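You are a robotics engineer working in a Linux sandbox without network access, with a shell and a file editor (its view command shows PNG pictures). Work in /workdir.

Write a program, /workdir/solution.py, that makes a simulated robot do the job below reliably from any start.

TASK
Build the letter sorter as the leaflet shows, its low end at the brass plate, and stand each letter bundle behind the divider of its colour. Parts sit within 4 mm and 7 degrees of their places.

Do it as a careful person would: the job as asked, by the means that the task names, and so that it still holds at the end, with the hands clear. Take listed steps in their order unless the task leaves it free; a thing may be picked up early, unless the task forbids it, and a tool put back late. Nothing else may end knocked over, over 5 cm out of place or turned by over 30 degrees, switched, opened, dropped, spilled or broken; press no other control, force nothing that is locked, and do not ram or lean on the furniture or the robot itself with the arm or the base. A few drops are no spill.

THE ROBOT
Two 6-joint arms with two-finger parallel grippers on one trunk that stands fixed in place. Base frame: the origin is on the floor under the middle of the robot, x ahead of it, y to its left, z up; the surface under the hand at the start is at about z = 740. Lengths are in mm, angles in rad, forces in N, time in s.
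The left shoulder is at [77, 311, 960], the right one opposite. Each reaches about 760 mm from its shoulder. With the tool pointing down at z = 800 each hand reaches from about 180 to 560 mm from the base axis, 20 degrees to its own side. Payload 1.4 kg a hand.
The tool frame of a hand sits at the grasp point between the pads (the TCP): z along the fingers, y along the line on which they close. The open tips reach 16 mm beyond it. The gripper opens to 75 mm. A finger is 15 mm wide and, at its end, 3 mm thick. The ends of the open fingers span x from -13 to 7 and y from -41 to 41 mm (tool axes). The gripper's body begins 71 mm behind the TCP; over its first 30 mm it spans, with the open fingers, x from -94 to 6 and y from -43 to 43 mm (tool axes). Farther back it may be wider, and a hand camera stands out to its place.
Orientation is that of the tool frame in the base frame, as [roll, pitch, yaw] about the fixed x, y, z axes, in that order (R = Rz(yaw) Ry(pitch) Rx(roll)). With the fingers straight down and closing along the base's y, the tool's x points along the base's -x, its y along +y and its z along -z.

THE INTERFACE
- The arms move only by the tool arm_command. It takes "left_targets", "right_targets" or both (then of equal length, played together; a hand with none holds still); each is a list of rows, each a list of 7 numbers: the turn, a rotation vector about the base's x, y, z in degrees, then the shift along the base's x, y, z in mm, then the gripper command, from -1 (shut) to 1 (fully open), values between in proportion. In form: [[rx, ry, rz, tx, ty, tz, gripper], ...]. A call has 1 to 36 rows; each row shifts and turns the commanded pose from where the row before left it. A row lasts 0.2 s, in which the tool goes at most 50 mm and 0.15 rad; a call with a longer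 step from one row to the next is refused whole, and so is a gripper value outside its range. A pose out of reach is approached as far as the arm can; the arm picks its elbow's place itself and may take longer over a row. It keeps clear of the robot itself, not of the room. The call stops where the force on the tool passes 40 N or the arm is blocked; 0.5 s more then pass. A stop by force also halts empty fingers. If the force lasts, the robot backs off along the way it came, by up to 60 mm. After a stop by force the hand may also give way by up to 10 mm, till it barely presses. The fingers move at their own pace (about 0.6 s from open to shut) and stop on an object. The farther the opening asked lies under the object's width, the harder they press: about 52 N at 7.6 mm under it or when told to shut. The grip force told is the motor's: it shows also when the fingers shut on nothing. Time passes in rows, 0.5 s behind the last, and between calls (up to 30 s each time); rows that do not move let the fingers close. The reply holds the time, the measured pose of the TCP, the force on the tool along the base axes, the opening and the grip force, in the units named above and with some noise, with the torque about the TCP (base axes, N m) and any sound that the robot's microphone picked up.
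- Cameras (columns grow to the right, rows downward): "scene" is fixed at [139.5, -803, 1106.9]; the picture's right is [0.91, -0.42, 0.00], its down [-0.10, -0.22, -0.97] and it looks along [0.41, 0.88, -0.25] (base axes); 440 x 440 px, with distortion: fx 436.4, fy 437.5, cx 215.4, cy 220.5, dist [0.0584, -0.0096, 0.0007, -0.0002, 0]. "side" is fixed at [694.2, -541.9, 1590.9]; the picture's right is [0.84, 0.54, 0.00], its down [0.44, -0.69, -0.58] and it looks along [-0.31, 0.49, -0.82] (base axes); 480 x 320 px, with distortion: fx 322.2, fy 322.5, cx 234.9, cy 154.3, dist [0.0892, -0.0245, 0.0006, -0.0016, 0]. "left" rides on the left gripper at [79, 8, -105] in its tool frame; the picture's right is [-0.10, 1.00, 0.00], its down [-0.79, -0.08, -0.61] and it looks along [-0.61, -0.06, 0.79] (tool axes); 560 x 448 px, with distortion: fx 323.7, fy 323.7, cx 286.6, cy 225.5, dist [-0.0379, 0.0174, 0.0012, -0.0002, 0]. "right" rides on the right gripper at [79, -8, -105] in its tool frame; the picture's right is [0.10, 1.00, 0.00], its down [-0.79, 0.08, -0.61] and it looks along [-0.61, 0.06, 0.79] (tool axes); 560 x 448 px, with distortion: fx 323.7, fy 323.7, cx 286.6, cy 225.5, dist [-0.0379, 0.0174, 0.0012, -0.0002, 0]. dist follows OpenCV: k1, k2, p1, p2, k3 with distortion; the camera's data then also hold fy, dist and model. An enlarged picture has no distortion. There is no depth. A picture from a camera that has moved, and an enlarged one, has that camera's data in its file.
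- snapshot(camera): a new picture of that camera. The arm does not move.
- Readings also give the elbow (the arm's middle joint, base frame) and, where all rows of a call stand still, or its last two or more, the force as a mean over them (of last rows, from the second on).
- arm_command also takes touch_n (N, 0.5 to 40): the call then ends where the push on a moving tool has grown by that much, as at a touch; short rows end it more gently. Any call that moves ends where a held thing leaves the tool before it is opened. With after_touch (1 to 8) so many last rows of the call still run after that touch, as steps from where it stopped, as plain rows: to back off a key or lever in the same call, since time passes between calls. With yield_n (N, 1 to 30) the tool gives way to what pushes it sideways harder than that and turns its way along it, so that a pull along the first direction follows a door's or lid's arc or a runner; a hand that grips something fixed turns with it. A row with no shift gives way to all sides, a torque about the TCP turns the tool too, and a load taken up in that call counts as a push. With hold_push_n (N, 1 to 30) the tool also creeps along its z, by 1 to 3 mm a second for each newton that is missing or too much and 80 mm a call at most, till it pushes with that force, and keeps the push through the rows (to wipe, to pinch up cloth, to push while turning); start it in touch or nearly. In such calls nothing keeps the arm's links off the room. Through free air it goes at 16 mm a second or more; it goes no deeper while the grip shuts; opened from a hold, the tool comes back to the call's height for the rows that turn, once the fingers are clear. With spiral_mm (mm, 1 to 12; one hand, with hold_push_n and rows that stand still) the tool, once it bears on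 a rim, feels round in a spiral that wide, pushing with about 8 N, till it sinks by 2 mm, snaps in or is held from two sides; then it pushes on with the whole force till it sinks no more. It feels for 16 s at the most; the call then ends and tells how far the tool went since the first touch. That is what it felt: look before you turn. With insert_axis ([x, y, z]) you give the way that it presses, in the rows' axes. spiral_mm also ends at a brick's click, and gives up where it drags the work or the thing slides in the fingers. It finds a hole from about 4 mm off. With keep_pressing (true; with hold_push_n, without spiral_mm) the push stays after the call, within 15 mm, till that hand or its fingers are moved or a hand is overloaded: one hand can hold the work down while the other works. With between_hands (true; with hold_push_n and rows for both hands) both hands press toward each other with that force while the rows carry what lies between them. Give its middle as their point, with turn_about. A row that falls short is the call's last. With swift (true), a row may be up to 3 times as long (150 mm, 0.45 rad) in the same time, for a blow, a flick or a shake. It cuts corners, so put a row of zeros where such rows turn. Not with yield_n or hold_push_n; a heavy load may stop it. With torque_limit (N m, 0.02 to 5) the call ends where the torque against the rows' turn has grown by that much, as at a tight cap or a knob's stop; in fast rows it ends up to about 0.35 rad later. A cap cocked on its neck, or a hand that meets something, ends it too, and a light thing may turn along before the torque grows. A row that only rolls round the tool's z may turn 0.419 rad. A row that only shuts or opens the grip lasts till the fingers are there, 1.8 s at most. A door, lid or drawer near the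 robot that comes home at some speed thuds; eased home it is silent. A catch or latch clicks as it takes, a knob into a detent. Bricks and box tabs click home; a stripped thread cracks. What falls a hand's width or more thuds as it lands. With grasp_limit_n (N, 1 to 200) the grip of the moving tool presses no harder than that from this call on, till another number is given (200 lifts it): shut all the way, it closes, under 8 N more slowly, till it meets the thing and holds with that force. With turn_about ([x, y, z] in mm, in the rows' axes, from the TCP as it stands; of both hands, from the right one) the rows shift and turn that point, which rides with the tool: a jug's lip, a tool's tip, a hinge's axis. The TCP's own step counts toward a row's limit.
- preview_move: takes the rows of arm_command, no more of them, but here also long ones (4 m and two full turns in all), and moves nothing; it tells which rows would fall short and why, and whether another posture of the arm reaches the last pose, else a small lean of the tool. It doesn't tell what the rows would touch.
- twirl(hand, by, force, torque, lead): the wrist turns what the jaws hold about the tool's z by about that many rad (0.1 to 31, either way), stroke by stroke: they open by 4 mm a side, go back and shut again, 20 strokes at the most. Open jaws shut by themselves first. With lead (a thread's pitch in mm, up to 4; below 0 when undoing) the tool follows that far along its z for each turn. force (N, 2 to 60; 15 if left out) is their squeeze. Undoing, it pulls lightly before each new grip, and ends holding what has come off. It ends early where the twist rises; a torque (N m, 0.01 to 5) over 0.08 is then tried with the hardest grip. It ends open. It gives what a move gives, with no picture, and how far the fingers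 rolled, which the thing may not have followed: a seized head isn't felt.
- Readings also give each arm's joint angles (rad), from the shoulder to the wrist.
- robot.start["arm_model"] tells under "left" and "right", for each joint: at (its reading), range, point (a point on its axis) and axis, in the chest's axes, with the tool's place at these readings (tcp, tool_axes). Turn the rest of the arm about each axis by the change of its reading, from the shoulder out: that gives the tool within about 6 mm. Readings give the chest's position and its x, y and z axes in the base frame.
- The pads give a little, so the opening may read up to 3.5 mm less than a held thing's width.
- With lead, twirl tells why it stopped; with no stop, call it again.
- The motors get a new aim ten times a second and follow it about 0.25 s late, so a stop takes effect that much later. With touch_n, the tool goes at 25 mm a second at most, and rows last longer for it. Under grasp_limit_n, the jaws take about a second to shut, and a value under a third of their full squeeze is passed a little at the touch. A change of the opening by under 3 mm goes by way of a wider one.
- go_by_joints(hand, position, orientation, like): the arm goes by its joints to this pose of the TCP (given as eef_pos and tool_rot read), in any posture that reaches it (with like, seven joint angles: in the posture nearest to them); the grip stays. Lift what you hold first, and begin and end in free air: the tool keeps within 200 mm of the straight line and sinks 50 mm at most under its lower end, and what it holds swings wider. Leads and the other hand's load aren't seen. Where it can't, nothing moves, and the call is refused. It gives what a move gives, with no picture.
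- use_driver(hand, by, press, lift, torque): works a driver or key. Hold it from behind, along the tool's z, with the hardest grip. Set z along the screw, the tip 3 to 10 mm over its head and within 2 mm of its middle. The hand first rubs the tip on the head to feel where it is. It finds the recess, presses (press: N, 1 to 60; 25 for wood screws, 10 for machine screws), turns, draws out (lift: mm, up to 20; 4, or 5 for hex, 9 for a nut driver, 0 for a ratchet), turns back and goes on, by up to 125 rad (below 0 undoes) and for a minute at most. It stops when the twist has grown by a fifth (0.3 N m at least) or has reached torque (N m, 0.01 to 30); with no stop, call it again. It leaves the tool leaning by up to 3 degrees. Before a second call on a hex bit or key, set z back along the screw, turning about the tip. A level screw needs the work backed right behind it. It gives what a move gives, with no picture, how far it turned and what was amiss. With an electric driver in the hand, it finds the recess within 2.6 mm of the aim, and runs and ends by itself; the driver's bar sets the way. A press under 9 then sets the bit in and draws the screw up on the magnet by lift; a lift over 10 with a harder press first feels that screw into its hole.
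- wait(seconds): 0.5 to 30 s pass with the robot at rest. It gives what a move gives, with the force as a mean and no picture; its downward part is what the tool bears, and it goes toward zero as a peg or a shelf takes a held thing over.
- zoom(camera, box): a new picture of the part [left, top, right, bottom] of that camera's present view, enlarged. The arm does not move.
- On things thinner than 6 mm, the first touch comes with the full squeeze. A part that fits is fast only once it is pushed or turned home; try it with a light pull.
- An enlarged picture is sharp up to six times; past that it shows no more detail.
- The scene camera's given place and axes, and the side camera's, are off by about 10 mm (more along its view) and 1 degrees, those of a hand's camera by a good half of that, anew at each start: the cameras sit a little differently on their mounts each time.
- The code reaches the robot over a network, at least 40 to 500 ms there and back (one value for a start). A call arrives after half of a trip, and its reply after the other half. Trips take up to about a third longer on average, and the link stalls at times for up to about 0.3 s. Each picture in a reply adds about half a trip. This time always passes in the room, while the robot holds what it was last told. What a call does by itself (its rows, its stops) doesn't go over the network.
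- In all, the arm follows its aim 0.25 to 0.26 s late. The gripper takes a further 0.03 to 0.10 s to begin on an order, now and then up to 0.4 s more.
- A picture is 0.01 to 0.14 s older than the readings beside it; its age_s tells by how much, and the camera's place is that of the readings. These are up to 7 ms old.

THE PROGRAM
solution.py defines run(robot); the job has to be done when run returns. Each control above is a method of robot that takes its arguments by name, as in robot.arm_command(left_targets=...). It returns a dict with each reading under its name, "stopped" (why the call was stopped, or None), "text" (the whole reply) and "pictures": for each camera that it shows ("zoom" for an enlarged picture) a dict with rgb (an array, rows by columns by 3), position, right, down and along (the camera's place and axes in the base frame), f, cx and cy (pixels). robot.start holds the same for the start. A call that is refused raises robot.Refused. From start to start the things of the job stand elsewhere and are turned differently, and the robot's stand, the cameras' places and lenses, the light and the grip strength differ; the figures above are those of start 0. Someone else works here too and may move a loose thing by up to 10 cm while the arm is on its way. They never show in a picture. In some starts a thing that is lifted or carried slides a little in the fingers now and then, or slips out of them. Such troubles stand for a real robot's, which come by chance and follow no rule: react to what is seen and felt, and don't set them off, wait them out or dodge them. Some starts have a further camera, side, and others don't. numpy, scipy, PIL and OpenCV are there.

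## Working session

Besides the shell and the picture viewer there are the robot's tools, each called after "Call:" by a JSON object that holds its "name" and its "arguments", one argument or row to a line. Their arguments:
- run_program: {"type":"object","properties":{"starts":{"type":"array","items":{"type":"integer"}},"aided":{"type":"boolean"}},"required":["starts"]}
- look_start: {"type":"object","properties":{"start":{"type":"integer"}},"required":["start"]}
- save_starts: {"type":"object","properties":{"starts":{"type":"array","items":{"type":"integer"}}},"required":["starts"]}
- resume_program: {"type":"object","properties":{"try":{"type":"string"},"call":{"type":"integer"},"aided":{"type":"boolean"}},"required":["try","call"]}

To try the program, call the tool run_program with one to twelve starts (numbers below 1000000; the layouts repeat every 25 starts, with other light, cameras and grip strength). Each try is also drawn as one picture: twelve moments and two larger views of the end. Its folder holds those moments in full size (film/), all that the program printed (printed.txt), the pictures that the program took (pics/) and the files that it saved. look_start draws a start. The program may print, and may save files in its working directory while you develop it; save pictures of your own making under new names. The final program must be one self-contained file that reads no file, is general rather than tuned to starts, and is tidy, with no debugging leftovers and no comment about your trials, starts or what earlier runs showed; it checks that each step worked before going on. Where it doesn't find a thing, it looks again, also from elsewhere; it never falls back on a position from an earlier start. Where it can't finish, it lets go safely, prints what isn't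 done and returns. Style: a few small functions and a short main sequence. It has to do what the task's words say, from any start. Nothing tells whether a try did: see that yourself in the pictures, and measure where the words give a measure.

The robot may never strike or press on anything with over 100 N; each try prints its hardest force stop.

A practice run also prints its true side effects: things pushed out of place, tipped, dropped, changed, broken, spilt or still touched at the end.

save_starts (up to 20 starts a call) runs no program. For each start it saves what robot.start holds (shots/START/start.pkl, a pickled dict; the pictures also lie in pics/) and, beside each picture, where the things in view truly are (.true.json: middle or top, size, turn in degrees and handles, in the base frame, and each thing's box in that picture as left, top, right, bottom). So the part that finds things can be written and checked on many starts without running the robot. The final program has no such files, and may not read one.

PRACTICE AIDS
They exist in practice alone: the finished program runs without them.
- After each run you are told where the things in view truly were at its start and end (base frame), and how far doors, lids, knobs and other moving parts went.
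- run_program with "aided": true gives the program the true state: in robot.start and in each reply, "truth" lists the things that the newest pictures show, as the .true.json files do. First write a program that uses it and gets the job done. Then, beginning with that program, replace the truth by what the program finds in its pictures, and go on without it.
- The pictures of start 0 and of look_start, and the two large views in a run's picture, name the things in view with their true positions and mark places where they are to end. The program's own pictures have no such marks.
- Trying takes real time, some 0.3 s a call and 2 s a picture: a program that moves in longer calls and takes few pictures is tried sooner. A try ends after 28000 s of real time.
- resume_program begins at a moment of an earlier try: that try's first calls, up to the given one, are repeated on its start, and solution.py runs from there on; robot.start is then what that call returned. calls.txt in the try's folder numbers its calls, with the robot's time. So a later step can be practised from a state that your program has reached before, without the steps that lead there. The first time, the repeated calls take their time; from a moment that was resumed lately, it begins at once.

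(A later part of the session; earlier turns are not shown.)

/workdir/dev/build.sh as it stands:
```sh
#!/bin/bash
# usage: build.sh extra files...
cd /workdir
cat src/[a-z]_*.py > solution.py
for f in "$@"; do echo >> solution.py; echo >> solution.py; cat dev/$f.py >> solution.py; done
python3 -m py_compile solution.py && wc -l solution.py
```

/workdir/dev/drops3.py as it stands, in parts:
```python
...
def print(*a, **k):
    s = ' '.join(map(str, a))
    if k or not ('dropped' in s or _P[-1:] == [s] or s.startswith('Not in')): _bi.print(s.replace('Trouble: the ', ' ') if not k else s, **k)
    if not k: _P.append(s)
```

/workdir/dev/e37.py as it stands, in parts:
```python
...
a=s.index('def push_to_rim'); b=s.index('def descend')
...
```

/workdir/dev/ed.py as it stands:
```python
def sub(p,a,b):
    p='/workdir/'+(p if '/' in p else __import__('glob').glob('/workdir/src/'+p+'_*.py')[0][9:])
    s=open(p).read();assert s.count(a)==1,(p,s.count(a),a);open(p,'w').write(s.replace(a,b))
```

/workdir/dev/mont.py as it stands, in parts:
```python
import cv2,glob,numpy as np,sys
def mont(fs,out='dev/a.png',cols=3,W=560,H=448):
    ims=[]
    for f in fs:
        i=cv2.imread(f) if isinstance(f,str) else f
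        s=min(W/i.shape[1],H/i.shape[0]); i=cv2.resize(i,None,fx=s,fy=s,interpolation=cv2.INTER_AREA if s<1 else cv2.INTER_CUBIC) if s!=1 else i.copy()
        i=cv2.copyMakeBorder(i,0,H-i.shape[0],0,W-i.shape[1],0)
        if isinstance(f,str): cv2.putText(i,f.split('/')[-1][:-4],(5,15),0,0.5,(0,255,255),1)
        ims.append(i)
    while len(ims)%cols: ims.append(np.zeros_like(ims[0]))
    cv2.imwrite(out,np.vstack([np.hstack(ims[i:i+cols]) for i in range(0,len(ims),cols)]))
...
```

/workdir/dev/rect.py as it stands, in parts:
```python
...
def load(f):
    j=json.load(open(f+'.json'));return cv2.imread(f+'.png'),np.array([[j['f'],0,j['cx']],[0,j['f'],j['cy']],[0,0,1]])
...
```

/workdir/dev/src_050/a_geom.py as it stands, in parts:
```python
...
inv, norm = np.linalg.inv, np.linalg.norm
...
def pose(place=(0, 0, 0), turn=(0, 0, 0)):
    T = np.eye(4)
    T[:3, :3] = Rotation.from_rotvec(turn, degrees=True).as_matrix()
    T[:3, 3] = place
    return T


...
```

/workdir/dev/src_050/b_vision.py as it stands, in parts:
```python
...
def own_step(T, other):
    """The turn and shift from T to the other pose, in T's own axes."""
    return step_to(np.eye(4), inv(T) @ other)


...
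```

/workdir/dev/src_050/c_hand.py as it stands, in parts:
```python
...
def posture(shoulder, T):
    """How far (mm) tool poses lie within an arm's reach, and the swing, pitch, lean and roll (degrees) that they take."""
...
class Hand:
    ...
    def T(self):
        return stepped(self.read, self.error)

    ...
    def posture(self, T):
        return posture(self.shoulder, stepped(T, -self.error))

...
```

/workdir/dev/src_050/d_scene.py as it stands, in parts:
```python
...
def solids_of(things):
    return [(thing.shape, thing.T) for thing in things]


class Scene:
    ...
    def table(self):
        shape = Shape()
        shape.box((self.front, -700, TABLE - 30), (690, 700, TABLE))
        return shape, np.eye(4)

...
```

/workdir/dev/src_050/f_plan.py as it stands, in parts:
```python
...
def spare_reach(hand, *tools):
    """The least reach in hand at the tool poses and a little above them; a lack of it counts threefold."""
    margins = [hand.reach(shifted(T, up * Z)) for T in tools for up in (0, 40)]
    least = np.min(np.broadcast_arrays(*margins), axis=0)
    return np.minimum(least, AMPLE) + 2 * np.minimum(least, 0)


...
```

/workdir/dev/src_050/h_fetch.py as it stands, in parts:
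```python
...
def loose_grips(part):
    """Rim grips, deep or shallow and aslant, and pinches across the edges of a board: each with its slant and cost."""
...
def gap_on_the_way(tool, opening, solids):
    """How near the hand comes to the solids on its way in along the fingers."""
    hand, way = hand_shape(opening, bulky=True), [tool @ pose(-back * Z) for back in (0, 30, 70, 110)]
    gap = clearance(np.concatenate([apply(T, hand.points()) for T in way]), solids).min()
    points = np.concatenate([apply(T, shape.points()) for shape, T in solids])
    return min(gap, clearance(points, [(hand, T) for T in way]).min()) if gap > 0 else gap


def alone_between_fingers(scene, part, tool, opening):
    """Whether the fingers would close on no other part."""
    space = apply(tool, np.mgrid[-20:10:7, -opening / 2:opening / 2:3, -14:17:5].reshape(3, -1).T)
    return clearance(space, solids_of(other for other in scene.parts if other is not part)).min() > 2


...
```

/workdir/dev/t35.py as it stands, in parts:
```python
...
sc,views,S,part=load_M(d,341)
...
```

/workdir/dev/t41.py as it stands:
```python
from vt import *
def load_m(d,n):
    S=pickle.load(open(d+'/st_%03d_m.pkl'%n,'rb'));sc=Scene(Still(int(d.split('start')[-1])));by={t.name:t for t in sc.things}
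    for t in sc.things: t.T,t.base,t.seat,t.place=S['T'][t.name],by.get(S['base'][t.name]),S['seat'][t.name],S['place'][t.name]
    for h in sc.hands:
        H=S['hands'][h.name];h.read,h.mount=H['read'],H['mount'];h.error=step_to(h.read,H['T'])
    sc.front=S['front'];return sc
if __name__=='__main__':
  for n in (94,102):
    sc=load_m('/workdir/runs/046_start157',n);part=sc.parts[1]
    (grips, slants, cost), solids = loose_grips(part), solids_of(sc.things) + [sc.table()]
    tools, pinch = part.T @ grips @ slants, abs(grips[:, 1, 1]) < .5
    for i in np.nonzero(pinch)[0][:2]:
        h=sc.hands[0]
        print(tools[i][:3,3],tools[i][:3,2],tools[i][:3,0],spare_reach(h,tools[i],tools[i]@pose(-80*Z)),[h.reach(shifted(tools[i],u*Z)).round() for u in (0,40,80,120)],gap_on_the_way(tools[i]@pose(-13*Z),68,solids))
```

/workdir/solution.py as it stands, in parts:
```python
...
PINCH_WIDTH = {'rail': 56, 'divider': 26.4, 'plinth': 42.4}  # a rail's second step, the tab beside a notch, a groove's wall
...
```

```bash
cd /workdir/dev; cat > t46.py <<'EOF'
from t41 import *
sc=load_m('/workdir/runs/051_start17',668);sc.troubles=4;part=sc.parts[7];print(sc.parts[8].T[:3].T, sc.holders[1].T[:3,3], sc.plinth.T[:3,3])
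part.wide=30
(grips, slants, cost), solids = loose_grips(part), solids_of(sc.things) + [sc.table()]
tools=part.T@grips@slants;h=sc.hands[1]
R=spare_reach(h,tools,tools@pose(-70*Z));rows=[]
for i in np.nonzero(tools[:,2,2]<0.1)[0]:
    g=gap_on_the_way(tools[i],30,solids)
    rows.append((g,i))
rows.sort(reverse=True);print(len(grips),len(rows))
for g,i in rows[:14]:
    per=[round(float(gap_on_the_way(tools[i],30,[s])),1) for s in (solids_of([part,sc.parts[8],sc.holders[1]])+[sc.table()])]
    print('%.1f'%g,grips[i][:3,3].round(),'z',tools[i][:3,2],'x',tools[i][:3,0],'slant %.1f'%slants[i][1,2],'reach %.0f'%R[i],h.posture(tools[i])[1].round(),alone_between_fingers(sc,part,tools[i],30),per)
EOF
python3 t46.py
```

```text
[[   0.1    -1.     -0.  ]
 [   1.      0.1    -0.01]
 [   0.01   -0.      1.  ]
 [ 432.71 -313.56  747.93]] [ 460.79 -310.52  740.  ] [419.9  -65.42 740.  ]
881 520
1.4 [68.  0. 55.] z [ 0.33  0.81 -0.49] x [-0.55  0.59  0.59] slant 0.0 reach -170 [-25.  13.  60. -26.] True [3.0, 32.2, 5.3, 1.7]
-1.4 [68.  0. 39.] z [-0.18  0.86 -0.48] x [ 0.63 -0.28 -0.73] slant 0.4 reach -1365 [ -20.   46.   45. -178.] True [-1.4, 25.6, 2.5, 6.9]
-1.4 [68.  0. 39.] z [ 0.02  0.72 -0.69] x [-0.55  0.59  0.59] slant -0.4 reach -266 [-20.  21.  41. -22.] True [-1.4, 54.0, -1.2, 13.8]
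-1.4 [68.  0. 55.] z [ 0.02  0.72 -0.69] x [-0.55  0.59  0.59] slant -0.4 reach -284 [-21.  22.  41. -21.] True [-1.4, 45.4, 11.4, 26.4]
-1.7 [-68.   0.  55.] z [ 0.   -0.87 -0.49] x [-0.56 -0.41  0.72] slant 0.4 reach -366 [ 29.  34. -55.  14.] True [-1.4, 53.8, 6.7, -0.7]
-1.8 [68.  0. 72.] z [-0.18  0.86 -0.48] x [-0.63  0.28  0.73] slant -0.4 reach -467 [-21.  46.  44.   3.] False [-1.4, 43.6, 17.4, 9.8]
-1.8 [-68.   0.  72.] z [ 0.16 -0.69 -0.7 ] x [-0.42 -0.69  0.59] slant 0.4 reach -57 [ 29.   9. -46.  41.] True [-1.4, 38.0, 24.2, 41.3]
-2.0 [-68.   0.  39.] z [ 0.   -0.87 -0.49] x [ 0.56  0.41 -0.72] slant -0.4 reach -1238 [  27.   32.  -56. -163.] True [-1.4, 25.6, 3.3, 9.2]
-2.0 [-68.   0.  72.] z [ 0.   -0.87 -0.49] x [-0.56 -0.41  0.72] slant 0.4 reach -384 [ 29.  35. -55.  13.] True [-1.4, 43.3, 18.5, 11.9]
-2.4 [-68.   0.  55.] z [ 0.16 -0.69 -0.7 ] x [-0.42 -0.69  0.59] slant 0.4 reach -69 [ 28.   8. -46.  42.] True [-1.4, 45.5, 12.3, 28.7]
-2.8 [68.  0. 55.] z [-0.18  0.86 -0.48] x [-0.63  0.28  0.73] slant -0.4 reach -452 [-20.  46.  44.   2.] True [-1.4, 54.1, 5.6, -2.8]
-2.9 [68.  0. 72.] z [ 0.02  0.72 -0.69] x [-0.55  0.59  0.59] slant -0.4 reach -303 [-21.  22.  41. -21.] True [-1.4, 37.9, 22.4, 39.0]
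-3.0 [-68.   0.  55.] z [ 0.   -0.87 -0.49] x [ 0.56  0.41 -0.72] slant -0.4 reach -1253 [  27.   33.  -56. -164.] True [-1.4, 24.6, 15.9, 21.9]
-4.2 [68.  0. 55.] z [-0.18  0.86 -0.48] x [ 0.63 -0.28 -0.73] slant 0.4 reach -1355 [ -20.   46.   44. -178.] True [-1.4, 24.0, 15.1, 19.5]
```

```bash
cd /workdir; sed -n '/^def visible_edges/,$p' src/b_vision.py; grep -n -A6 "^def near" src/a_geom.py; cat > dev/t47.py <<'EOF'
from vt import *
from collections import Counter
C=Counter();N=0
for d in sorted(glob.glob('/workdir/runs/0[45][0189]_*')):
    bad=[]
    for f in sorted(glob.glob(d+'/st_*_s.pkl')):
        S=pickle.load(open(f,'rb'));N+=1
        for k,b in S['base'].items():
            if b:
                o=own_step(S['T'][b]@S['seat'][k],S['T'][k])
                if abs(o[4])>10 or norm(o[3:])>22: bad.append((int(f.split('_')[-2]),k[:11],o.round()))
    if bad: print(d[-12:],len(bad),bad[0],bad[-1][:2])
print(N)
EOF
cd dev; python3 t47.py
```

```text
def visible_edges(view, shape, T, solids):
    """The edge samples of a shape at T that the view should show, in the base frame."""
    s = shape.samples.copy()
    s[:, :3] = apply(T, s[:, :3])
    s[:, 3:12] = (s[:, 3:12].reshape(-1, 3) @ T[:3, :3].T).reshape(-1, 9)
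    grazing = np.where((s[:, 6:9] == s[:, 9:12]).all(1, keepdims=True), .2, .05)
    facing = np.einsum('nfk,nk->nf', s[:, 6:12].reshape(-1, 2, 3), unit(view.T[:3, 3] - s[:, :3])) > grazing
    keep = facing.any(1) & (~facing.all(1) | (s[:, 14] > 0)) & view.inside(view.project(s[:, :3]))
    keep[keep] = ~view.hidden(s[keep, :3], solids)
    return np.c_[s[keep], facing[keep]]


def edge_candidates(view, s, radius):
    """Across each sample: the offsets (px) and strengths of the likeliest edges, and px per mm of motion."""
    pixel = view.project(s[:, :3])
    along = view.project(s[:, :3] + s[:, 3:6]) - pixel
    length, along = norm(along, axis=1) * s[:, 15], unit(along)
    across = along[:, ::-1] * (1, -1)
    line = pixel[:, None] + np.arange(-radius - 4, radius + 5)[:, None] * across[:, None]
    rgb = sum(view.colours(line + k * along[:, None]) for k in (-1, 0, 1)) / 3
    change = rgb[:, 3:-1] - rgb[:, 1:-3]
    slope = np.sqrt(change.mean(-1) ** 2 + 4 * change.var(-1))
    before, here, after = slope[:, 1:-3], slope[:, 2:-2], slope[:, 3:-1]
    peak = (here > before) & (here >= after) & view.inside(line[:, 4:-4])
    offset = np.arange(-radius, radius + 1) + .5 * (before - after) / np.minimum(before - 2 * here + after, -1e-6)
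    side_a, side_b = rgb[:, 6:-2], rgb[:, 2:-6]
    contrast = (here / (rgb[:, 4:-4].mean(-1) + 15)) ** 2
    strength = peak * contrast / (contrast + .008)
    stuff, facing = s[:, 12:14].astype(int), s[:, 16:18] > 0
    for face, (near, far) in enumerate(((side_a, rgb[:, 8:]), (side_b, rgb[:, :-8]))):
        alike = np.maximum(likeness(near, stuff[:, [face]]), .7 * likeness(far, stuff[:, [face]]))
        strength *= np.where(facing[:, [face]], .1 + .9 * alike, 1)
    # Between two faces of one colour, the one that faces upward is the brighter.
    upward = np.where(facing.all(1), s[:, 8] - s[:, 11], (facing[:, 0] & (s[:, 8] > .6)) * 1. - (facing[:, 1] & (s[:, 11] > .6)))
    darker = (side_a - side_b).sum(-1) * (upward * (abs(upward) > .5))[:, None] < 0
    strength *= np.where(darker & (norm(tint(side_a) - tint(side_b), axis=-1) < .25), .2, 1)
    best = np.argsort(-strength, axis=1)[:, :min(8, 2 + radius // 3)]
    gradient = np.stack([((view.project(s[:, :3] + .01 * axis) - pixel) * across).sum(1) * 100 for axis in (X, Y, Z)], 1)
    offset = np.take_along_axis(np.where(peak, offset, 1e3), best, 1)
    return offset, np.take_along_axis(strength, best, 1), gradient, np.minimum(length / 4, 1)


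def motion_rows(points, gradient, T):
    """Px of edge motion per degree and mm that the pose T, which carries the points, moves in its own axes."""
    return np.c_[np.radians(np.cross(points - T[:3, 3], gradient)) @ T[:3, :3], gradient @ T[:3, :3]]


def solve(J, offset, strength, weight, stiffness, pull, starts, widths):
    """The step that best lays the samples on candidate edges, searched from many starts with narrowing windows."""
    steps = starts
    for width in widths:
        miss = offset - (steps @ J.T)[..., None]
        match = strength / (1 + (miss / width) ** 2) ** 2
        choice = match.argmax(-1)[..., None]
        miss, match = (np.take_along_axis(v, choice, -1)[..., 0] for v in (miss, match))
        score = match @ weight - .1 * (((steps @ stiffness) - 2 * pull) * steps).sum(1)
        w = match * weight / max(1, width / 2) ** 2
        normal = (J.T * w[:, None]) @ J + stiffness
        steps = steps + np.linalg.solve(normal, ((w * miss) @ J + pull - steps @ stiffness)[..., None])[..., 0]
    return steps[score.argmax()]


def own_step(T, other):
    """The turn and shift from T to the other pose, in T's own axes."""
    return step_to(np.eye(4), inv(T) @ other)


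def belief_terms(free, beliefs):
    """Normal equations of the beliefs: (thing, expected pose, spread, what it rides on or None)."""
    stiffness, pull = np.zeros((6 * len(free),) * 2), np.zeros(6 * len(free))
    for thing, expected, spread, carrier in beliefs:
        rows = np.zeros((6, len(free), 6))
        rows[:, free.index(thing)] = np.eye(6)
        if carrier in free:
            R, lever = expected[:3, :3].T, np.radians(np.cross(np.eye(3), expected[:3, 3])).T
            rows[:, free.index(carrier)] = -np.block([[R, 0 * R], [R @ lever, R]])
        rows = rows.reshape(6, -1) / np.c_[list(spread)]
        stiffness += rows.T @ rows
        pull += rows.T @ (own_step(thing.T, expected if carrier is None else carrier.T @ expected) / spread)
    return stiffness, pull


def fit(views, things, solids, beliefs, radii):
    """Moves the views and things that the beliefs name until the things' edges lie on those in the pictures.

    One round for each search radius (px). Notes each thing's share of matched edges, and returns that of all.
    """
    free = list(dict.fromkeys(belief[0] for belief in beliefs))
    random, blocks = np.random.default_rng(0), []
    for thing in things:
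        thing.share = 0
    for radius in radii:
        blocks, owner = [], []
        for view in views:
            for index, thing in enumerate(things):
                s = visible_edges(view, thing.shape, thing.T, [(solid.shape, solid.T) for solid in solids])
                if len(s):
                    offset, strength, gradient, weight = edge_candidates(view, s, radius)
                    J = np.zeros((len(s), len(free), 6))
                    for mover, sign in ((thing, 1), (view, -1)):
                        if mover in free:
                            J[:, free.index(mover)] = sign * motion_rows(s[:, :3], gradient, mover.T)
                    blocks.append((J.reshape(len(s), -1), offset, strength, weight))
                    owner += [index] * len(s)
        if not blocks:
            break
        J, offset, strength, weight = (np.concatenate(column) for column in zip(*blocks))
        stiffness, pull = belief_terms(free, beliefs)
        starts, some, widths = np.zeros((1, len(pull))), slice(None), [2.5, 2, 1.5, 1.5, 1.5, 1.5]
        if radius > 5:
            spread = inv(stiffness + J.T @ J / len(J) / (radius / 3) ** 2)
            starts = random.multivariate_normal(starts[0], spread, 4 * radius) * np.c_[np.linspace(0, 1.3, 4 * radius)]
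            some = slice(None, None, 1 + len(J) // 600)
            widths = list(np.geomspace(radius / 5 + 1, 2, 9)) + [2, 2]
        step = solve(J[some], offset[some], strength[some], weight[some], stiffness, pull, starts, widths)
        for mover, own in zip(free, step.reshape(-1, 6)):
            mover.T = mover.T @ pose(own[3:], own[:3])
    if not blocks:
        return 0
    matched = ((abs(offset - (J @ step)[:, None]) < 1.3) & (strength > .15)).any(1) * weight
    hits, counts = (np.bincount(owner, values, len(things)) for values in (matched, weight))
    for thing, share in zip(things, hits / (counts + 3)):
        thing.share = share
    return hits.sum() / (counts.sum() + 10)


def place_all(movers, poses):
    for mover, T in zip(movers, poses):
        mover.T = T


def best_fit(views, things, solids, belief, *rounds):
    """Fits the one mover of the belief with each list of radii in turn, till most edges match, and keeps the best."""
    mover, trials = belief[0], []
    start = mover.T
    for radii in rounds:
        mover.T = start
        trials.append((fit(views, things, solids, [belief], radii), mover.T))
        if trials[-1][0] > .85:
            break
    share, mover.T = max(trials, key=lambda trial: trial[0])
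    return share
36:def near(A, B, distance, angle):
37-    step = step_to(A, B)
38-    return norm(step[3:]) < distance and norm(step[:3]) < angle
39-
40-
41-def shifted(T, by):
42-    return pose(by) @ T
6528
```

```bash
cd /workdir/dev; cat > e44.py <<'EOF'
from ed import sub
sub('h','''    openings = np.where(pinch, PINCH_WIDTH.get(part.kind, 0) + (4 if part.kind == 'divider' else 12), part.wide)
''','''    wide = part.wide - np.clip(3 * scene.troubles - 6, 0, 10)  # narrower with each failure, to fit in beside a neighbour
    openings = np.where(pinch, PINCH_WIDTH.get(part.kind, 0) + (4 if part.kind == 'divider' else 12), wide)
''')
EOF
python3 e44.py; cd ..; dev/build.sh; cp solution.py dev/solution_052.py; cp -r src dev/src_052; grep -c "truth\|pickle\|open(" solution.py
```

```text
1772 solution.py
0
```

Call:
{"name": "run_program", "arguments": {
  "starts": [163,164,165,166,167,168,169,170,171,172,174,175]
}}

```text
start 163: the program ran to its end; ended at 829 s after 456 calls; force stops 0; side effects: none; picture: runs/052_start163/film.png
truly, at the start (base frame, mm): sorter plinth middle [486.0, -22.0, 752.0], turned 82.0 degrees; stepped rail middle [558.0, 233.0, 797.0], turned -93.0 degrees; stepped rail middle [595.0, 232.0, 797.0], turned -93.0 degrees; green divider middle [484.0, 237.0, 794.0], turned -93.0 degrees; yellow divider middle [373.0, 242.0, 794.0], turned -93.0 degrees; red divider middle [521.0, 235.0, 794.0], turned -93.0 degrees; blue divider middle [410.0, 240.0, 794.0], turned -93.0 degrees; black divider middle [447.0, 239.0, 794.0], turned -93.0 degrees; green letter bundle middle [565.0, -278.0, 793.0], turned -101.0 degrees; yellow letter bundle middle [452.0, -256.0, 793.0], turned -101.0 degrees; red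 letter bundle middle [622.0, -290.0, 793.0], turned -101.0 degrees; blue letter bundle middle [509.0, -267.0, 793.0], turned -101.0 degrees; letter holder middle [537.0, -273.0, 753.0], turned -101.0 degrees; board holder middle [484.0, 237.0, 751.0], turned -93.0 degrees
truly, at the end (base frame, mm): sorter plinth middle [393.0, -25.0, 752.0], turned 82.0 degrees; stepped rail middle [400.0, 25.0, 799.0], turned 172.0 degrees; stepped rail middle [385.0, -74.0, 799.0], turned 172.0 degrees; green divider middle [472.0, -37.0, 812.0], turned 82.0 degrees; yellow divider middle [433.0, -30.0, 826.0], turned 81.0 degrees; red divider middle [393.0, -24.0, 840.0], turned 81.0 degrees; blue divider middle [353.0, -19.0, 854.0], turned 81.0 degrees; black divider middle [312.0, -12.0, 868.0], turned 81.0 degrees; green letter bundle middle [453.0, -34.0, 851.0], turned 82.0 degrees; yellow letter bundle middle [413.0, -28.0, 865.0], turned 82.0 degrees; red letter bundle middle [374.0, -21.0, 879.0], turned 82.0 degrees; blue letter bundle middle [334.0, -16.0, 893.0], turned 81.0 degrees; board holder middle [488.0, 232.0, 751.0], turned -95.0 degrees; letter holder middle [536.0, -269.0, 753.0], turned -100.0 degrees
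The sorter is built and filled.

start 164: the program ran to its end; ended at 774 s after 456 calls; force stops 0; side effects: none; picture: runs/052_start164/film.png
truly, at the start (base frame, mm): sorter plinth middle [472.0, 1.0, 752.0], turned -98.0 degrees; stepped rail middle [584.0, 239.0, 797.0], turned -105.0 degrees; stepped rail middle [620.0, 230.0, 797.0], turned -105.0 degrees; green divider middle [512.0, 258.0, 794.0], turned -105.0 degrees; yellow divider middle [405.0, 287.0, 794.0], turned -105.0 degrees; red divider middle [548.0, 249.0, 794.0], turned -105.0 degrees; blue divider middle [441.0, 277.0, 794.0], turned -105.0 degrees; black divider middle [477.0, 268.0, 794.0], turned -105.0 degrees; green letter bundle middle [502.0, -246.0, 793.0], turned -79.0 degrees; yellow letter bundle middle [389.0, -268.0, 793.0], turned -79.0 degrees; red letter bundle middle [559.0, -234.0, 793.0], turned -79.0 degrees; blue letter bundle middle [446.0, -257.0, 793.0], turned -79.0 degrees; letter holder middle [474.0, -251.0, 753.0], turned -79.0 degrees; board holder middle [512.0, 258.0, 751.0], turned -105.0 degrees
truly, at the end (base frame, mm): sorter plinth middle [406.0, -2.0, 752.0], turned -99.0 degrees; stepped rail middle [399.0, -51.0, 799.0], turned -8.0 degrees; stepped rail middle [413.0, 48.0, 799.0], turned -8.0 degrees; green divider middle [327.0, 9.0, 812.0], turned -98.0 degrees; yellow divider middle [366.0, 4.0, 826.0], turned -98.0 degrees; red divider middle [406.0, -2.0, 840.0], turned -98.0 degrees; blue divider middle [445.0, -8.0, 854.0], turned -98.0 degrees; black divider middle [487.0, -14.0, 868.0], turned -98.0 degrees; green letter bundle middle [346.0, 7.0, 851.0], turned -99.0 degrees; yellow letter bundle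 middle [387.0, 0.0, 865.0], turned -99.0 degrees; red letter bundle middle [427.0, -5.0, 879.0], turned 82.0 degrees; blue letter bundle middle [465.0, -12.0, 893.0], turned -99.0 degrees; letter holder middle [474.0, -251.0, 753.0], turned -79.0 degrees; board holder middle [521.0, 258.0, 751.0], turned -106.0 degrees
Trouble: the blue divider is not seen in the hand.
Trouble: the blue divider is not seen in the hand.
Trouble: the blue divider is not seen in the hand.
Trouble: the blue divider is not seen in the hand.
Trouble: the blue divider is not seen in the hand.
The sorter is built and filled.

start 165: the program ran to its end; ended at 909 s after 440 calls; force stops 0; side effects: none; picture: runs/052_start165/film.png
truly, at the start (base frame, mm): sorter plinth middle [532.0, -91.0, 752.0], turned -86.0 degrees; stepped rail middle [566.0, 176.0, 797.0], turned -98.0 degrees; stepped rail middle [603.0, 171.0, 797.0], turned -98.0 degrees; green divider middle [493.0, 186.0, 794.0], turned -98.0 degrees; yellow divider middle [383.0, 201.0, 794.0], turned -98.0 degrees; red divider middle [530.0, 181.0, 794.0], turned -98.0 degrees; blue divider middle [420.0, 196.0, 794.0], turned -98.0 degrees; black divider middle [456.0, 191.0, 794.0], turned -98.0 degrees; green letter bundle middle [555.0, -331.0, 793.0], turned -102.0 degrees; yellow letter bundle middle [441.0, -306.0, 793.0], turned -102.0 degrees; red letter bundle middle [611.0, -343.0, 793.0], turned -102.0 degrees; blue letter bundle middle [498.0, -319.0, 793.0], turned -102.0 degrees; letter holder middle [526.0, -325.0, 753.0], turned -102.0 degrees; board holder middle [493.0, 186.0, 751.0], turned -98.0 degrees
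truly, at the end (base frame, mm): sorter plinth middle [402.0, -40.0, 752.0], turned -97.0 degrees; stepped rail middle [397.0, -90.0, 799.0], turned -7.0 degrees; stepped rail middle [408.0, 9.0, 799.0], turned -7.0 degrees; green divider middle [323.0, -31.0, 812.0], turned -96.0 degrees; yellow divider middle [362.0, -36.0, 826.0], turned -96.0 degrees; red divider middle [402.0, -40.0, 840.0], turned -96.0 degrees; blue divider middle [442.0, -45.0, 854.0], turned -96.0 degrees; black divider middle [484.0, -50.0, 868.0], turned -96.0 degrees; green letter bundle middle [343.0, -33.0, 851.0], turned -97.0 degrees; yellow letter bundle middle [382.0, -38.0, 865.0], turned -96.0 degrees; red letter bundle middle [422.0, -43.0, 879.0], turned -96.0 degrees; blue letter bundle middle [462.0, -48.0, 893.0], turned -97.0 degrees; letter holder middle [533.0, -326.0, 753.0], turned -104.0 degrees; board holder middle [495.0, 186.0, 751.0], turned -98.0 degrees
The sorter is built and filled.

start 166: the program ran to its end; ended at 714 s after 412 calls; force stops 0; side effects: none; picture: runs/052_start166/film.png
truly, at the start (base frame, mm): sorter plinth middle [500.0, -52.0, 752.0], turned -117.0 degrees; stepped rail middle [597.0, 233.0, 797.0], turned -81.0 degrees; stepped rail middle [634.0, 239.0, 797.0], turned -81.0 degrees; green divider middle [524.0, 221.0, 794.0], turned -81.0 degrees; yellow divider middle [415.0, 203.0, 794.0], turned -81.0 degrees; red divider middle [561.0, 227.0, 794.0], turned -81.0 degrees; blue divider middle [451.0, 209.0, 794.0], turned -81.0 degrees; black divider middle [488.0, 215.0, 794.0], turned -81.0 degrees; green letter bundle middle [471.0, -304.0, 793.0], turned -73.0 degrees; yellow letter bundle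 middle [361.0, -339.0, 793.0], turned -73.0 degrees; red letter bundle middle [527.0, -287.0, 793.0], turned -73.0 degrees; blue letter bundle middle [416.0, -321.0, 793.0], turned -73.0 degrees; letter holder middle [444.0, -313.0, 753.0], turned -73.0 degrees; board holder middle [524.0, 221.0, 751.0], turned -81.0 degrees
truly, at the end (base frame, mm): sorter plinth middle [399.0, -40.0, 752.0], turned -97.0 degrees; stepped rail middle [394.0, -90.0, 799.0], turned -7.0 degrees; stepped rail middle [405.0, 9.0, 799.0], turned -7.0 degrees; green divider middle [320.0, -31.0, 812.0], turned -97.0 degrees; yellow divider middle [359.0, -36.0, 826.0], turned -97.0 degrees; red divider middle [399.0, -40.0, 840.0], turned 83.0 degrees; blue divider middle [439.0, -45.0, 854.0], turned -97.0 degrees; black divider middle [481.0, -49.0, 868.0], turned -97.0 degrees; green letter bundle middle [339.0, -33.0, 851.0], turned -97.0 degrees; yellow letter bundle middle [379.0, -38.0, 865.0], turned 83.0 degrees; red letter bundle middle [419.0, -43.0, 879.0], turned -97.0 degrees; blue letter bundle middle [458.0, -49.0, 893.0], turned 83.0 degrees; letter holder middle [444.0, -313.0, 753.0], turned -73.0 degrees; board holder middle [533.0, 220.0, 751.0], turned -82.0 degrees
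The sorter is built and filled.

start 167: the program ran to its end; ended at 728 s after 450 calls; force stops 0; side effects: none; picture: runs/052_start167/film.png
truly, at the start (base frame, mm): sorter plinth middle [523.0, -67.0, 752.0], turned -86.0 degrees; stepped rail middle [565.0, 181.0, 797.0], turned -88.0 degrees; stepped rail middle [602.0, 182.0, 797.0], turned -88.0 degrees; green divider middle [491.0, 178.0, 794.0], turned -88.0 degrees; yellow divider middle [380.0, 175.0, 794.0], turned -88.0 degrees; red divider middle [528.0, 180.0, 794.0], turned -88.0 degrees; blue divider middle [417.0, 176.0, 794.0], turned -88.0 degrees; black divider middle [454.0, 177.0, 794.0], turned -88.0 degrees; green letter bundle middle [530.0, -282.0, 793.0], turned -82.0 degrees; yellow letter bundle middle [416.0, -299.0, 793.0], turned -82.0 degrees; red letter bundle middle [588.0, -274.0, 793.0], turned -82.0 degrees; blue letter bundle middle [473.0, -290.0, 793.0], turned -82.0 degrees; letter holder middle [502.0, -286.0, 753.0], turned -82.0 degrees; board holder middle [491.0, 178.0, 751.0], turned -88.0 degrees
truly, at the end (base frame, mm): sorter plinth middle [395.0, -42.0, 752.0], turned -96.0 degrees; stepped rail middle [389.0, -91.0, 799.0], turned -6.0 degrees; stepped rail middle [400.0, 8.0, 799.0], turned -6.0 degrees; green divider middle [316.0, -33.0, 812.0], turned -96.0 degrees; yellow divider middle [355.0, -37.0, 826.0], turned -96.0 degrees; red divider middle [394.0, -42.0, 840.0], turned -96.0 degrees; blue divider middle [434.0, -46.0, 854.0], turned -96.0 degrees; black divider middle [474.0, -50.0, 868.0], turned -96.0 degrees; green letter bundle middle [335.0, -34.0, 851.0], turned -96.0 degrees; yellow letter bundle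 middle [375.0, -39.0, 865.0], turned -96.0 degrees; red letter bundle middle [415.0, -44.0, 879.0], turned 84.0 degrees; blue letter bundle middle [455.0, -48.0, 893.0], turned -97.0 degrees; letter holder middle [511.0, -287.0, 753.0], turned -83.0 degrees; board holder middle [496.0, 177.0, 751.0], turned -91.0 degrees
Trouble: the left arm has come to the end of its reach.
The sorter is built and filled.

start 168: the program ran to its end; ended at 647 s after 360 calls; force stops 0; side effects: none; picture: runs/052_start168/film.png
truly, at the start (base frame, mm): sorter plinth middle [462.0, -52.0, 752.0], turned -167.0 degrees; stepped rail middle [501.0, 220.0, 797.0], turned -84.0 degrees; stepped rail middle [538.0, 223.0, 797.0], turned -84.0 degrees; green divider middle [427.0, 213.0, 794.0], turned -84.0 degrees; yellow divider middle [317.0, 202.0, 794.0], turned -84.0 degrees; red divider middle [464.0, 216.0, 794.0], turned -84.0 degrees; blue divider middle [354.0, 205.0, 794.0], turned -84.0 degrees; black divider middle [390.0, 209.0, 794.0], turned -84.0 degrees; green letter bundle middle [453.0, -284.0, 793.0], turned -93.0 degrees; yellow letter bundle middle [338.0, -278.0, 793.0], turned -93.0 degrees; red letter bundle middle [511.0, -287.0, 793.0], turned -93.0 degrees; blue letter bundle middle [396.0, -281.0, 793.0], turned -93.0 degrees; letter holder middle [425.0, -282.0, 753.0], turned -93.0 degrees; board holder middle [427.0, 213.0, 751.0], turned -84.0 degrees
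truly, at the end (base frame, mm): sorter plinth middle [354.0, -37.0, 752.0], turned -178.0 degrees; stepped rail middle [304.0, -39.0, 799.0], turned -88.0 degrees; stepped rail middle [404.0, -36.0, 799.0], turned -88.0 degrees; green divider middle [350.0, 43.0, 812.0], turned -178.0 degrees; yellow divider middle [353.0, 3.0, 826.0], turned -178.0 degrees; red divider middle [354.0, -37.0, 840.0], turned -178.0 degrees; blue divider middle [355.0, -77.0, 854.0], turned 2.0 degrees; black divider middle [357.0, -117.0, 868.0], turned -178.0 degrees; green letter bundle middle [353.0, 24.0, 851.0], turned -178.0 degrees; yellow letter bundle middle [353.0, -15.0, 865.0], turned -177.0 degrees; red letter bundle middle [355.0, -56.0, 879.0], turned -177.0 degrees; blue letter bundle middle [357.0, -96.0, 893.0], turned -178.0 degrees; letter holder middle [425.0, -282.0, 753.0], turned -93.0 degrees; board holder middle [427.0, 213.0, 751.0], turned -84.0 degrees
The sorter is built and filled.

start 169: the program ran to its end; ended at 604 s after 395 calls; force stops 0; side effects: none; picture: runs/052_start169/film.png
truly, at the start (base frame, mm): sorter plinth middle [404.0, -119.0, 752.0], turned -76.0 degrees; stepped rail middle [543.0, 176.0, 797.0], turned -95.0 degrees; stepped rail middle [580.0, 173.0, 797.0], turned -95.0 degrees; green divider middle [469.0, 183.0, 794.0], turned -95.0 degrees; yellow divider middle [358.0, 192.0, 794.0], turned -95.0 degrees; red divider middle [506.0, 179.0, 794.0], turned -95.0 degrees; blue divider middle [395.0, 189.0, 794.0], turned -95.0 degrees; black divider middle [432.0, 186.0, 794.0], turned -95.0 degrees; green letter bundle middle [446.0, -354.0, 793.0], turned -86.0 degrees; yellow letter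 bundle middle [330.0, -362.0, 793.0], turned -86.0 degrees; red letter bundle middle [504.0, -351.0, 793.0], turned -86.0 degrees; blue letter bundle middle [388.0, -358.0, 793.0], turned -86.0 degrees; letter holder middle [417.0, -356.0, 753.0], turned -86.0 degrees; board holder middle [469.0, 183.0, 751.0], turned -95.0 degrees
truly, at the end (base frame, mm): sorter plinth middle [350.0, -76.0, 752.0], turned -96.0 degrees; stepped rail middle [345.0, -126.0, 799.0], turned -6.0 degrees; stepped rail middle [355.0, -26.0, 799.0], turned -6.0 degrees; green divider middle [270.0, -68.0, 812.0], turned -96.0 degrees; yellow divider middle [310.0, -72.0, 826.0], turned -96.0 degrees; red divider middle [350.0, -76.0, 840.0], turned -96.0 degrees; blue divider middle [390.0, -80.0, 854.0], turned -96.0 degrees; black divider middle [431.0, -84.0, 868.0], turned -96.0 degrees; green letter bundle middle [290.0, -69.0, 851.0], turned -96.0 degrees; yellow letter bundle middle [329.0, -74.0, 865.0], turned -96.0 degrees; red letter bundle middle [369.0, -77.0, 879.0], turned -97.0 degrees; blue letter bundle middle [409.0, -82.0, 893.0], turned -96.0 degrees; letter holder middle [417.0, -356.0, 753.0], turned -86.0 degrees; board holder middle [468.0, 187.0, 751.0], turned -96.0 degrees
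The sorter is built and filled.

start 170: the program ran to its end; ended at 762 s after 426 calls; force stops 0; side effects: none; picture: runs/052_start170/film.png
truly, at the start (base frame, mm): sorter plinth middle [453.0, 6.0, 752.0], turned -172.0 degrees; stepped rail middle [583.0, 301.0, 797.0], turned -80.0 degrees; stepped rail middle [619.0, 307.0, 797.0], turned -80.0 degrees; green divider middle [510.0, 288.0, 794.0], turned -80.0 degrees; yellow divider middle [400.0, 269.0, 794.0], turned -80.0 degrees; red divider middle [546.0, 294.0, 794.0], turned -80.0 degrees; blue divider middle [437.0, 275.0, 794.0], turned -80.0 degrees; black divider middle [473.0, 282.0, 794.0], turned -80.0 degrees; green letter bundle middle [559.0, -273.0, 793.0], turned -100.0 degrees; yellow letter bundle middle [445.0, -253.0, 793.0], turned -100.0 degrees; red letter bundle middle [616.0, -284.0, 793.0], turned -100.0 degrees; blue letter bundle middle [502.0, -263.0, 793.0], turned -100.0 degrees; board holder middle [510.0, 288.0, 751.0], turned -80.0 degrees; letter holder middle [530.0, -268.0, 753.0], turned -100.0 degrees
truly, at the end (base frame, mm): sorter plinth middle [382.0, -38.0, 752.0], turned 178.0 degrees; stepped rail middle [332.0, -37.0, 799.0], turned -92.0 degrees; stepped rail middle [432.0, -40.0, 799.0], turned -92.0 degrees; green divider middle [384.0, 41.0, 812.0], turned 178.0 degrees; yellow divider middle [384.0, 2.0, 826.0], turned 178.0 degrees; red divider middle [382.0, -38.0, 840.0], turned 178.0 degrees; blue divider middle [381.0, -78.0, 854.0], turned -2.0 degrees; black divider middle [380.0, -120.0, 868.0], turned -2.0 degrees; green letter bundle middle [384.0, 21.0, 851.0], turned 179.0 degrees; yellow letter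 bundle middle [384.0, -16.0, 865.0], turned 178.0 degrees; red letter bundle middle [382.0, -56.0, 879.0], turned -1.0 degrees; blue letter bundle middle [381.0, -98.0, 893.0], turned 178.0 degrees; board holder middle [511.0, 284.0, 751.0], turned -81.0 degrees; letter holder middle [532.0, -268.0, 753.0], turned -99.0 degrees
Trouble: the board holder is not where it was.
The sorter is built and filled.

start 171: the program ran to its end; ended at 817 s after 455 calls; force stops 0; side effects: none; picture: runs/052_start171/film.png
truly, at the start (base frame, mm): sorter plinth middle [464.0, -77.0, 752.0], turned 17.0 degrees; stepped rail middle [538.0, 206.0, 797.0], turned -98.0 degrees; stepped rail middle [575.0, 201.0, 797.0], turned -98.0 degrees; green divider middle [465.0, 217.0, 794.0], turned -98.0 degrees; yellow divider middle [355.0, 233.0, 794.0], turned -98.0 degrees; red divider middle [502.0, 212.0, 794.0], turned -98.0 degrees; blue divider middle [392.0, 228.0, 794.0], turned -98.0 degrees; black divider middle [429.0, 222.0, 794.0], turned -98.0 degrees; green letter bundle middle [555.0, -315.0, 793.0], turned -85.0 degrees; yellow letter bundle middle [439.0, -324.0, 793.0], turned -85.0 degrees; red letter bundle middle [613.0, -310.0, 793.0], turned -85.0 degrees; blue letter bundle middle [497.0, -320.0, 793.0], turned -85.0 degrees; letter holder middle [526.0, -317.0, 753.0], turned -85.0 degrees; board holder middle [465.0, 217.0, 751.0], turned -98.0 degrees
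truly, at the end (base frame, mm): sorter plinth middle [406.0, -66.0, 752.0], turned 7.0 degrees; stepped rail middle [456.0, -60.0, 799.0], turned 97.0 degrees; stepped rail middle [357.0, -72.0, 799.0], turned 97.0 degrees; green divider middle [416.0, -145.0, 812.0], turned 7.0 degrees; yellow divider middle [411.0, -106.0, 826.0], turned 7.0 degrees; red divider middle [406.0, -66.0, 840.0], turned 7.0 degrees; blue divider middle [402.0, -27.0, 854.0], turned 7.0 degrees; black divider middle [396.0, 13.0, 868.0], turned 7.0 degrees; green letter bundle middle [413.0, -126.0, 851.0], turned 7.0 degrees; yellow letter bundle middle [406.0, -87.0, 865.0], turned 7.0 degrees; red letter bundle middle [405.0, -45.0, 879.0], turned 7.0 degrees; blue letter bundle middle [400.0, -6.0, 893.0], turned 7.0 degrees; board holder middle [466.0, 221.0, 751.0], turned -98.0 degrees; letter holder middle [525.0, -315.0, 753.0], turned -85.0 degrees
The sorter is built and filled.

start 172: the program ran to its end; ended at 727 s after 389 calls; force stops 0; side effects: none; picture: runs/052_start172/film.png
truly, at the start (base frame, mm): sorter plinth middle [437.0, -21.0, 752.0], turned 1.0 degrees; stepped rail middle [536.0, 240.0, 797.0], turned -81.0 degrees; stepped rail middle [572.0, 246.0, 797.0], turned -81.0 degrees; green divider middle [463.0, 228.0, 794.0], turned -81.0 degrees; yellow divider middle [353.0, 211.0, 794.0], turned -81.0 degrees; red divider middle [499.0, 234.0, 794.0], turned -81.0 degrees; blue divider middle [390.0, 217.0, 794.0], turned -81.0 degrees; black divider middle [426.0, 222.0, 794.0], turned -81.0 degrees; green letter bundle middle [471.0, -292.0, 793.0], turned -99.0 degrees; yellow letter bundle middle [356.0, -273.0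, 793.0], turned -99.0 degrees; red letter bundle middle [528.0, -301.0, 793.0], turned -99.0 degrees; blue letter bundle middle [413.0, -282.0, 793.0], turned -99.0 degrees; letter holder middle [442.0, -287.0, 753.0], turned -99.0 degrees; board holder middle [463.0, 228.0, 751.0], turned -81.0 degrees
truly, at the end (base frame, mm): sorter plinth middle [387.0, -22.0, 752.0], turned 0.0 degrees; stepped rail middle [437.0, -21.0, 799.0], turned 90.0 degrees; stepped rail middle [337.0, -21.0, 799.0], turned 90.0 degrees; green divider middle [386.0, -101.0, 812.0], turned 0.0 degrees; yellow divider middle [387.0, -61.0, 826.0], turned 0.0 degrees; red divider middle [387.0, -21.0, 840.0], turned 0.0 degrees; blue divider middle [386.0, 19.0, 854.0], turned 0.0 degrees; black divider middle [387.0, 61.0, 868.0], turned 0.0 degrees; green letter bundle middle [386.0, -81.0, 851.0], turned 0.0 degrees; yellow letter bundle middle [387.0, -41.0, 865.0], turned 1.0 degrees; red letter bundle middle [386.0, 2.0, 879.0], turned 1.0 degrees; blue letter bundle middle [386.0, 39.0, 893.0], turned 0.0 degrees; letter holder middle [442.0, -287.0, 753.0], turned -99.0 degrees; board holder middle [466.0, 227.0, 751.0], turned -81.0 degrees
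Trouble: the plinth is not where it was.
The sorter is built and filled.

start 174: the program ran to its end; ended at 553 s after 337 calls; force stops 0; side effects: none; picture: runs/052_start174/film.png
truly, at the start (base frame, mm): sorter plinth middle [545.0, -69.0, 752.0], turned -170.0 degrees; stepped rail middle [522.0, 195.0, 797.0], turned -92.0 degrees; stepped rail middle [559.0, 193.0, 797.0], turned -92.0 degrees; green divider middle [448.0, 198.0, 794.0], turned -92.0 degrees; yellow divider middle [338.0, 203.0, 794.0], turned -92.0 degrees; red divider middle [485.0, 197.0, 794.0], turned -92.0 degrees; blue divider middle [375.0, 201.0, 794.0], turned -92.0 degrees; black divider middle [411.0, 200.0, 794.0], turned -92.0 degrees; green letter bundle middle [494.0, -303.0, 793.0], turned -86.0 degrees; yellow letter bundle middle [378.0, -311.0, 793.0], turned -86.0 degrees; red letter bundle middle [552.0, -299.0, 793.0], turned -86.0 degrees; blue letter bundle middle [436.0, -307.0, 793.0], turned -86.0 degrees; letter holder middle [465.0, -305.0, 753.0], turned -86.0 degrees; board holder middle [448.0, 198.0, 751.0], turned -92.0 degrees
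truly, at the end (base frame, mm): sorter plinth middle [380.0, -52.0, 752.0], turned -179.0 degrees; stepped rail middle [330.0, -53.0, 799.0], turned -89.0 degrees; stepped rail middle [430.0, -52.0, 799.0], turned -89.0 degrees; green divider middle [379.0, 27.0, 812.0], turned -180.0 degrees; yellow divider middle [379.0, -13.0, 826.0], turned -179.0 degrees; red divider middle [380.0, -53.0, 840.0], turned -179.0 degrees; blue divider middle [381.0, -93.0, 854.0], turned 1.0 degrees; black divider middle [381.0, -133.0, 868.0], turned 1.0 degrees; green letter bundle middle [380.0, 8.0, 851.0], turned -179.0 degrees; yellow letter bundle middle [380.0, -32.0, 865.0], turned -179.0 degrees; red letter bundle middle [380.0, -73.0, 879.0], turned -179.0 degrees; blue letter bundle middle [380.0, -113.0, 893.0], turned -179.0 degrees; letter holder middle [465.0, -305.0, 753.0], turned -86.0 degrees; board holder middle [449.0, 198.0, 751.0], turned -92.0 degrees
The sorter is built and filled.

start 175: the program ran to its end; ended at 813 s after 463 calls; force stops 0; side effects: none; picture: runs/052_start175/film.png
truly, at the start (base frame, mm): sorter plinth middle [486.0, -50.0, 752.0], turned 90.0 degrees; stepped rail middle [595.0, 212.0, 797.0], turned -84.0 degrees; stepped rail middle [632.0, 216.0, 797.0], turned -84.0 degrees; green divider middle [521.0, 205.0, 794.0], turned -84.0 degrees; yellow divider middle [411.0, 194.0, 794.0], turned -84.0 degrees; red divider middle [558.0, 209.0, 794.0], turned -84.0 degrees; blue divider middle [448.0, 198.0, 794.0], turned -84.0 degrees; black divider middle [484.0, 201.0, 794.0], turned -84.0 degrees; green letter bundle middle [551.0, -312.0, 793.0], turned -109.0 degrees; yellow letter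 bundle middle [441.0, -274.0, 793.0], turned -109.0 degrees; red letter bundle middle [606.0, -331.0, 793.0], turned -109.0 degrees; blue letter bundle middle [496.0, -293.0, 793.0], turned -109.0 degrees; letter holder middle [523.0, -302.0, 753.0], turned -109.0 degrees; board holder middle [521.0, 205.0, 751.0], turned -84.0 degrees
truly, at the end (base frame, mm): sorter plinth middle [408.0, -56.0, 752.0], turned 100.0 degrees; stepped rail middle [399.0, -7.0, 799.0], turned -170.0 degrees; stepped rail middle [416.0, -105.0, 799.0], turned -170.0 degrees; green divider middle [487.0, -43.0, 812.0], turned -80.0 degrees; yellow divider middle [447.0, -49.0, 826.0], turned -80.0 degrees; red divider middle [408.0, -57.0, 840.0], turned -80.0 degrees; blue divider middle [368.0, -63.0, 854.0], turned -80.0 degrees; black divider middle [329.0, -70.0, 868.0], turned 100.0 degrees; green letter bundle middle [467.0, -46.0, 851.0], turned -80.0 degrees; yellow letter bundle middle [427.0, -52.0, 865.0], turned 100.0 degrees; red letter bundle middle [388.0, -59.0, 879.0], turned -81.0 degrees; blue letter bundle middle [348.0, -65.0, 893.0], turned 100.0 degrees; letter holder middle [524.0, -303.0, 753.0], turned -110.0 degrees; board holder middle [524.0, 207.0, 751.0], turned -85.0 degrees
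Trouble: the left hand was stopped in row 12 (left hand): the held thing left the tool.
The sorter is built and filled.
```

```bash
cd /workdir; grep -n "" runs/052_start164/calls.txt | sed -n '100,215p' | cut -c1-60 | awk '{printf "%s %s %s %s| ", $1,$2,$3,$4} END{print ""}' | cut -c1-3500
```

```text
100:100 181.0 s zoom| 101:101 183.2 s arm_command| 102:102 183.3 s zoom| 103:103 183.6 s zoom| 104:104 185.2 s arm_command| 105:105 187.7 s arm_command| 106:106 187.9 s zoom| 107:107 193.6 s arm_command| 108:108 197.5 s arm_command| 109:109 197.7 s zoom| 110:110 199.9 s arm_command| 111:111 200.1 s zoom| 112:112 202.9 s arm_command| 113:113 204.4 s arm_command| 114:114 206.4 s arm_command| 115:115 206.6 s zoom| 116:116 211.7 s arm_command| 117:117 211.8 s zoom| 118:118 212.1 s zoom| 119:119 214.3 s arm_command| 120:120 214.5 s zoom| 121:121 214.8 s zoom| 122:122 216.4 s arm_command| 123:123 216.5 s zoom| 124:124 216.8 s zoom| 125:125 220.8 s arm_command| 126:126 220.9 s zoom| 127:127 221.3 s zoom| 128:128 223.4 s arm_command| 129:129 225.9 s arm_command| 130:130 226.0 s zoom| 131:131 231.2 s arm_command| 132:132 233.1 s arm_command| 133:133 233.2 s zoom| 134:134 237.0 s arm_command| 135:135 237.2 s zoom| 136:136 239.9 s arm_command| 137:137 241.6 s arm_command| 138:138 243.6 s arm_command| 139:139 243.8 s zoom| 140:140 249.5 s arm_command| 141:141 249.6 s zoom| 142:142 250.2 s zoom| 143:143 253.6 s arm_command| 144:144 253.7 s zoom| 145:145 254.1 s zoom| 146:146 260.4 s arm_command| 147:147 260.5 s zoom| 148:148 263.5 s arm_command| 149:149 263.7 s zoom| 150:150 264.2 s zoom| 151:151 267.8 s arm_command| 152:152 267.9 s zoom| 153:153 268.3 s zoom| 154:154 274.8 s arm_command| 155:155 275.0 s zoom| 156:156 278.0 s arm_command| 157:157 278.2 s zoom| 158:158 278.7 s zoom| 159:159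 282.3 s arm_command| 160:160 282.5 s zoom| 161:161 282.8 s zoom| 162:162 289.5 s arm_command| 163:163 289.6 s zoom| 164:164 292.6 s arm_command| 165:165 292.8 s zoom| 166:166 293.4 s zoom| 167:167 296.9 s arm_command| 168:168 297.0 s zoom| 169:169 297.4 s zoom| 170:170 304.8 s arm_command| 171:171 304.9 s zoom| 172:172 308.1 s arm_command| 173:173 308.2 s zoom| 174:174 308.7 s zoom| 175:175 312.3 s arm_command| 176:176 312.4 s zoom| 177:177 312.8 s zoom| 178:178 316.7 s arm_command| 179:179 321.2 s arm_command| 180:180 321.3 s zoom| 181:181 326.3 s arm_command| 182:182 326.5 s zoom| 183:183 328.0 s arm_command| 184:184 328.1 s zoom| 185:185 329.7 s arm_command| 186:186 329.8 s zoom| 187:187 331.4 s arm_command| 188:188 331.5 s zoom| 189:189 333.8 s arm_command| 190:190 336.6 s arm_command| 191:191 339.0 s arm_command| 192:192 346.8 s arm_command| 193:193 349.7 s arm_command| 194:194 349.9 s zoom| 195:195 353.3 s arm_command| 196:196 353.4 s zoom| 197:197 356.2 s arm_command| 198:198 357.7 s arm_command| 199:199 359.7 s arm_command| 200:200 359.9 s zoom| 201:201 365.5 s arm_command| 202:202 365.7 s zoom| 203:203 366.0 s zoom| 204:204 368.9 s arm_command| 205:205 369.1 s zoom| 206:206 369.4 s zoom| 207:207 371.1 s arm_command| 208:208 371.2 s zoom| 209:209 371.6 s zoom| 210:210 373.1 s arm_command| 211:211 373.2 s zoom| 212:212 373.5 s zoom| 213:213 377.0 s arm_command| 214:214 377.2 s zoom| 215:215 377.6 s zoom| 
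```

```bash
cd /workdir; python3 - <<'EOF'
import cv2,numpy as np
ims=[]
for n in (141,142,144,145,205,206):
    im=cv2.imread('runs/052_start164/pics/%03d_zoom.png'%n);s=min(480/im.shape[1],384/im.shape[0]);im=cv2.resize(im,None,fx=s,fy=s)
    c=np.zeros((384,480,3),'u1');c[:im.shape[0],:im.shape[1]]=im;cv2.putText(c,str(n),(5,20),0,.7,(0,255,0),2);ims.append(c)
cv2.imwrite('dev/a.png',np.vstack([np.hstack(ims[0::2]),np.hstack(ims[1::2])]))
EOF
```

```text
[ WARN:0@0.009] global loadsave.cpp:275 findDecoder imread_('runs/052_start164/pics/141_zoom.png'): can't open/read file: check file path/integrity
Traceback (most recent call last):
  File "<stdin>", line 4, in <module>
AttributeError: 'NoneType' object has no attribute 'shape'
```

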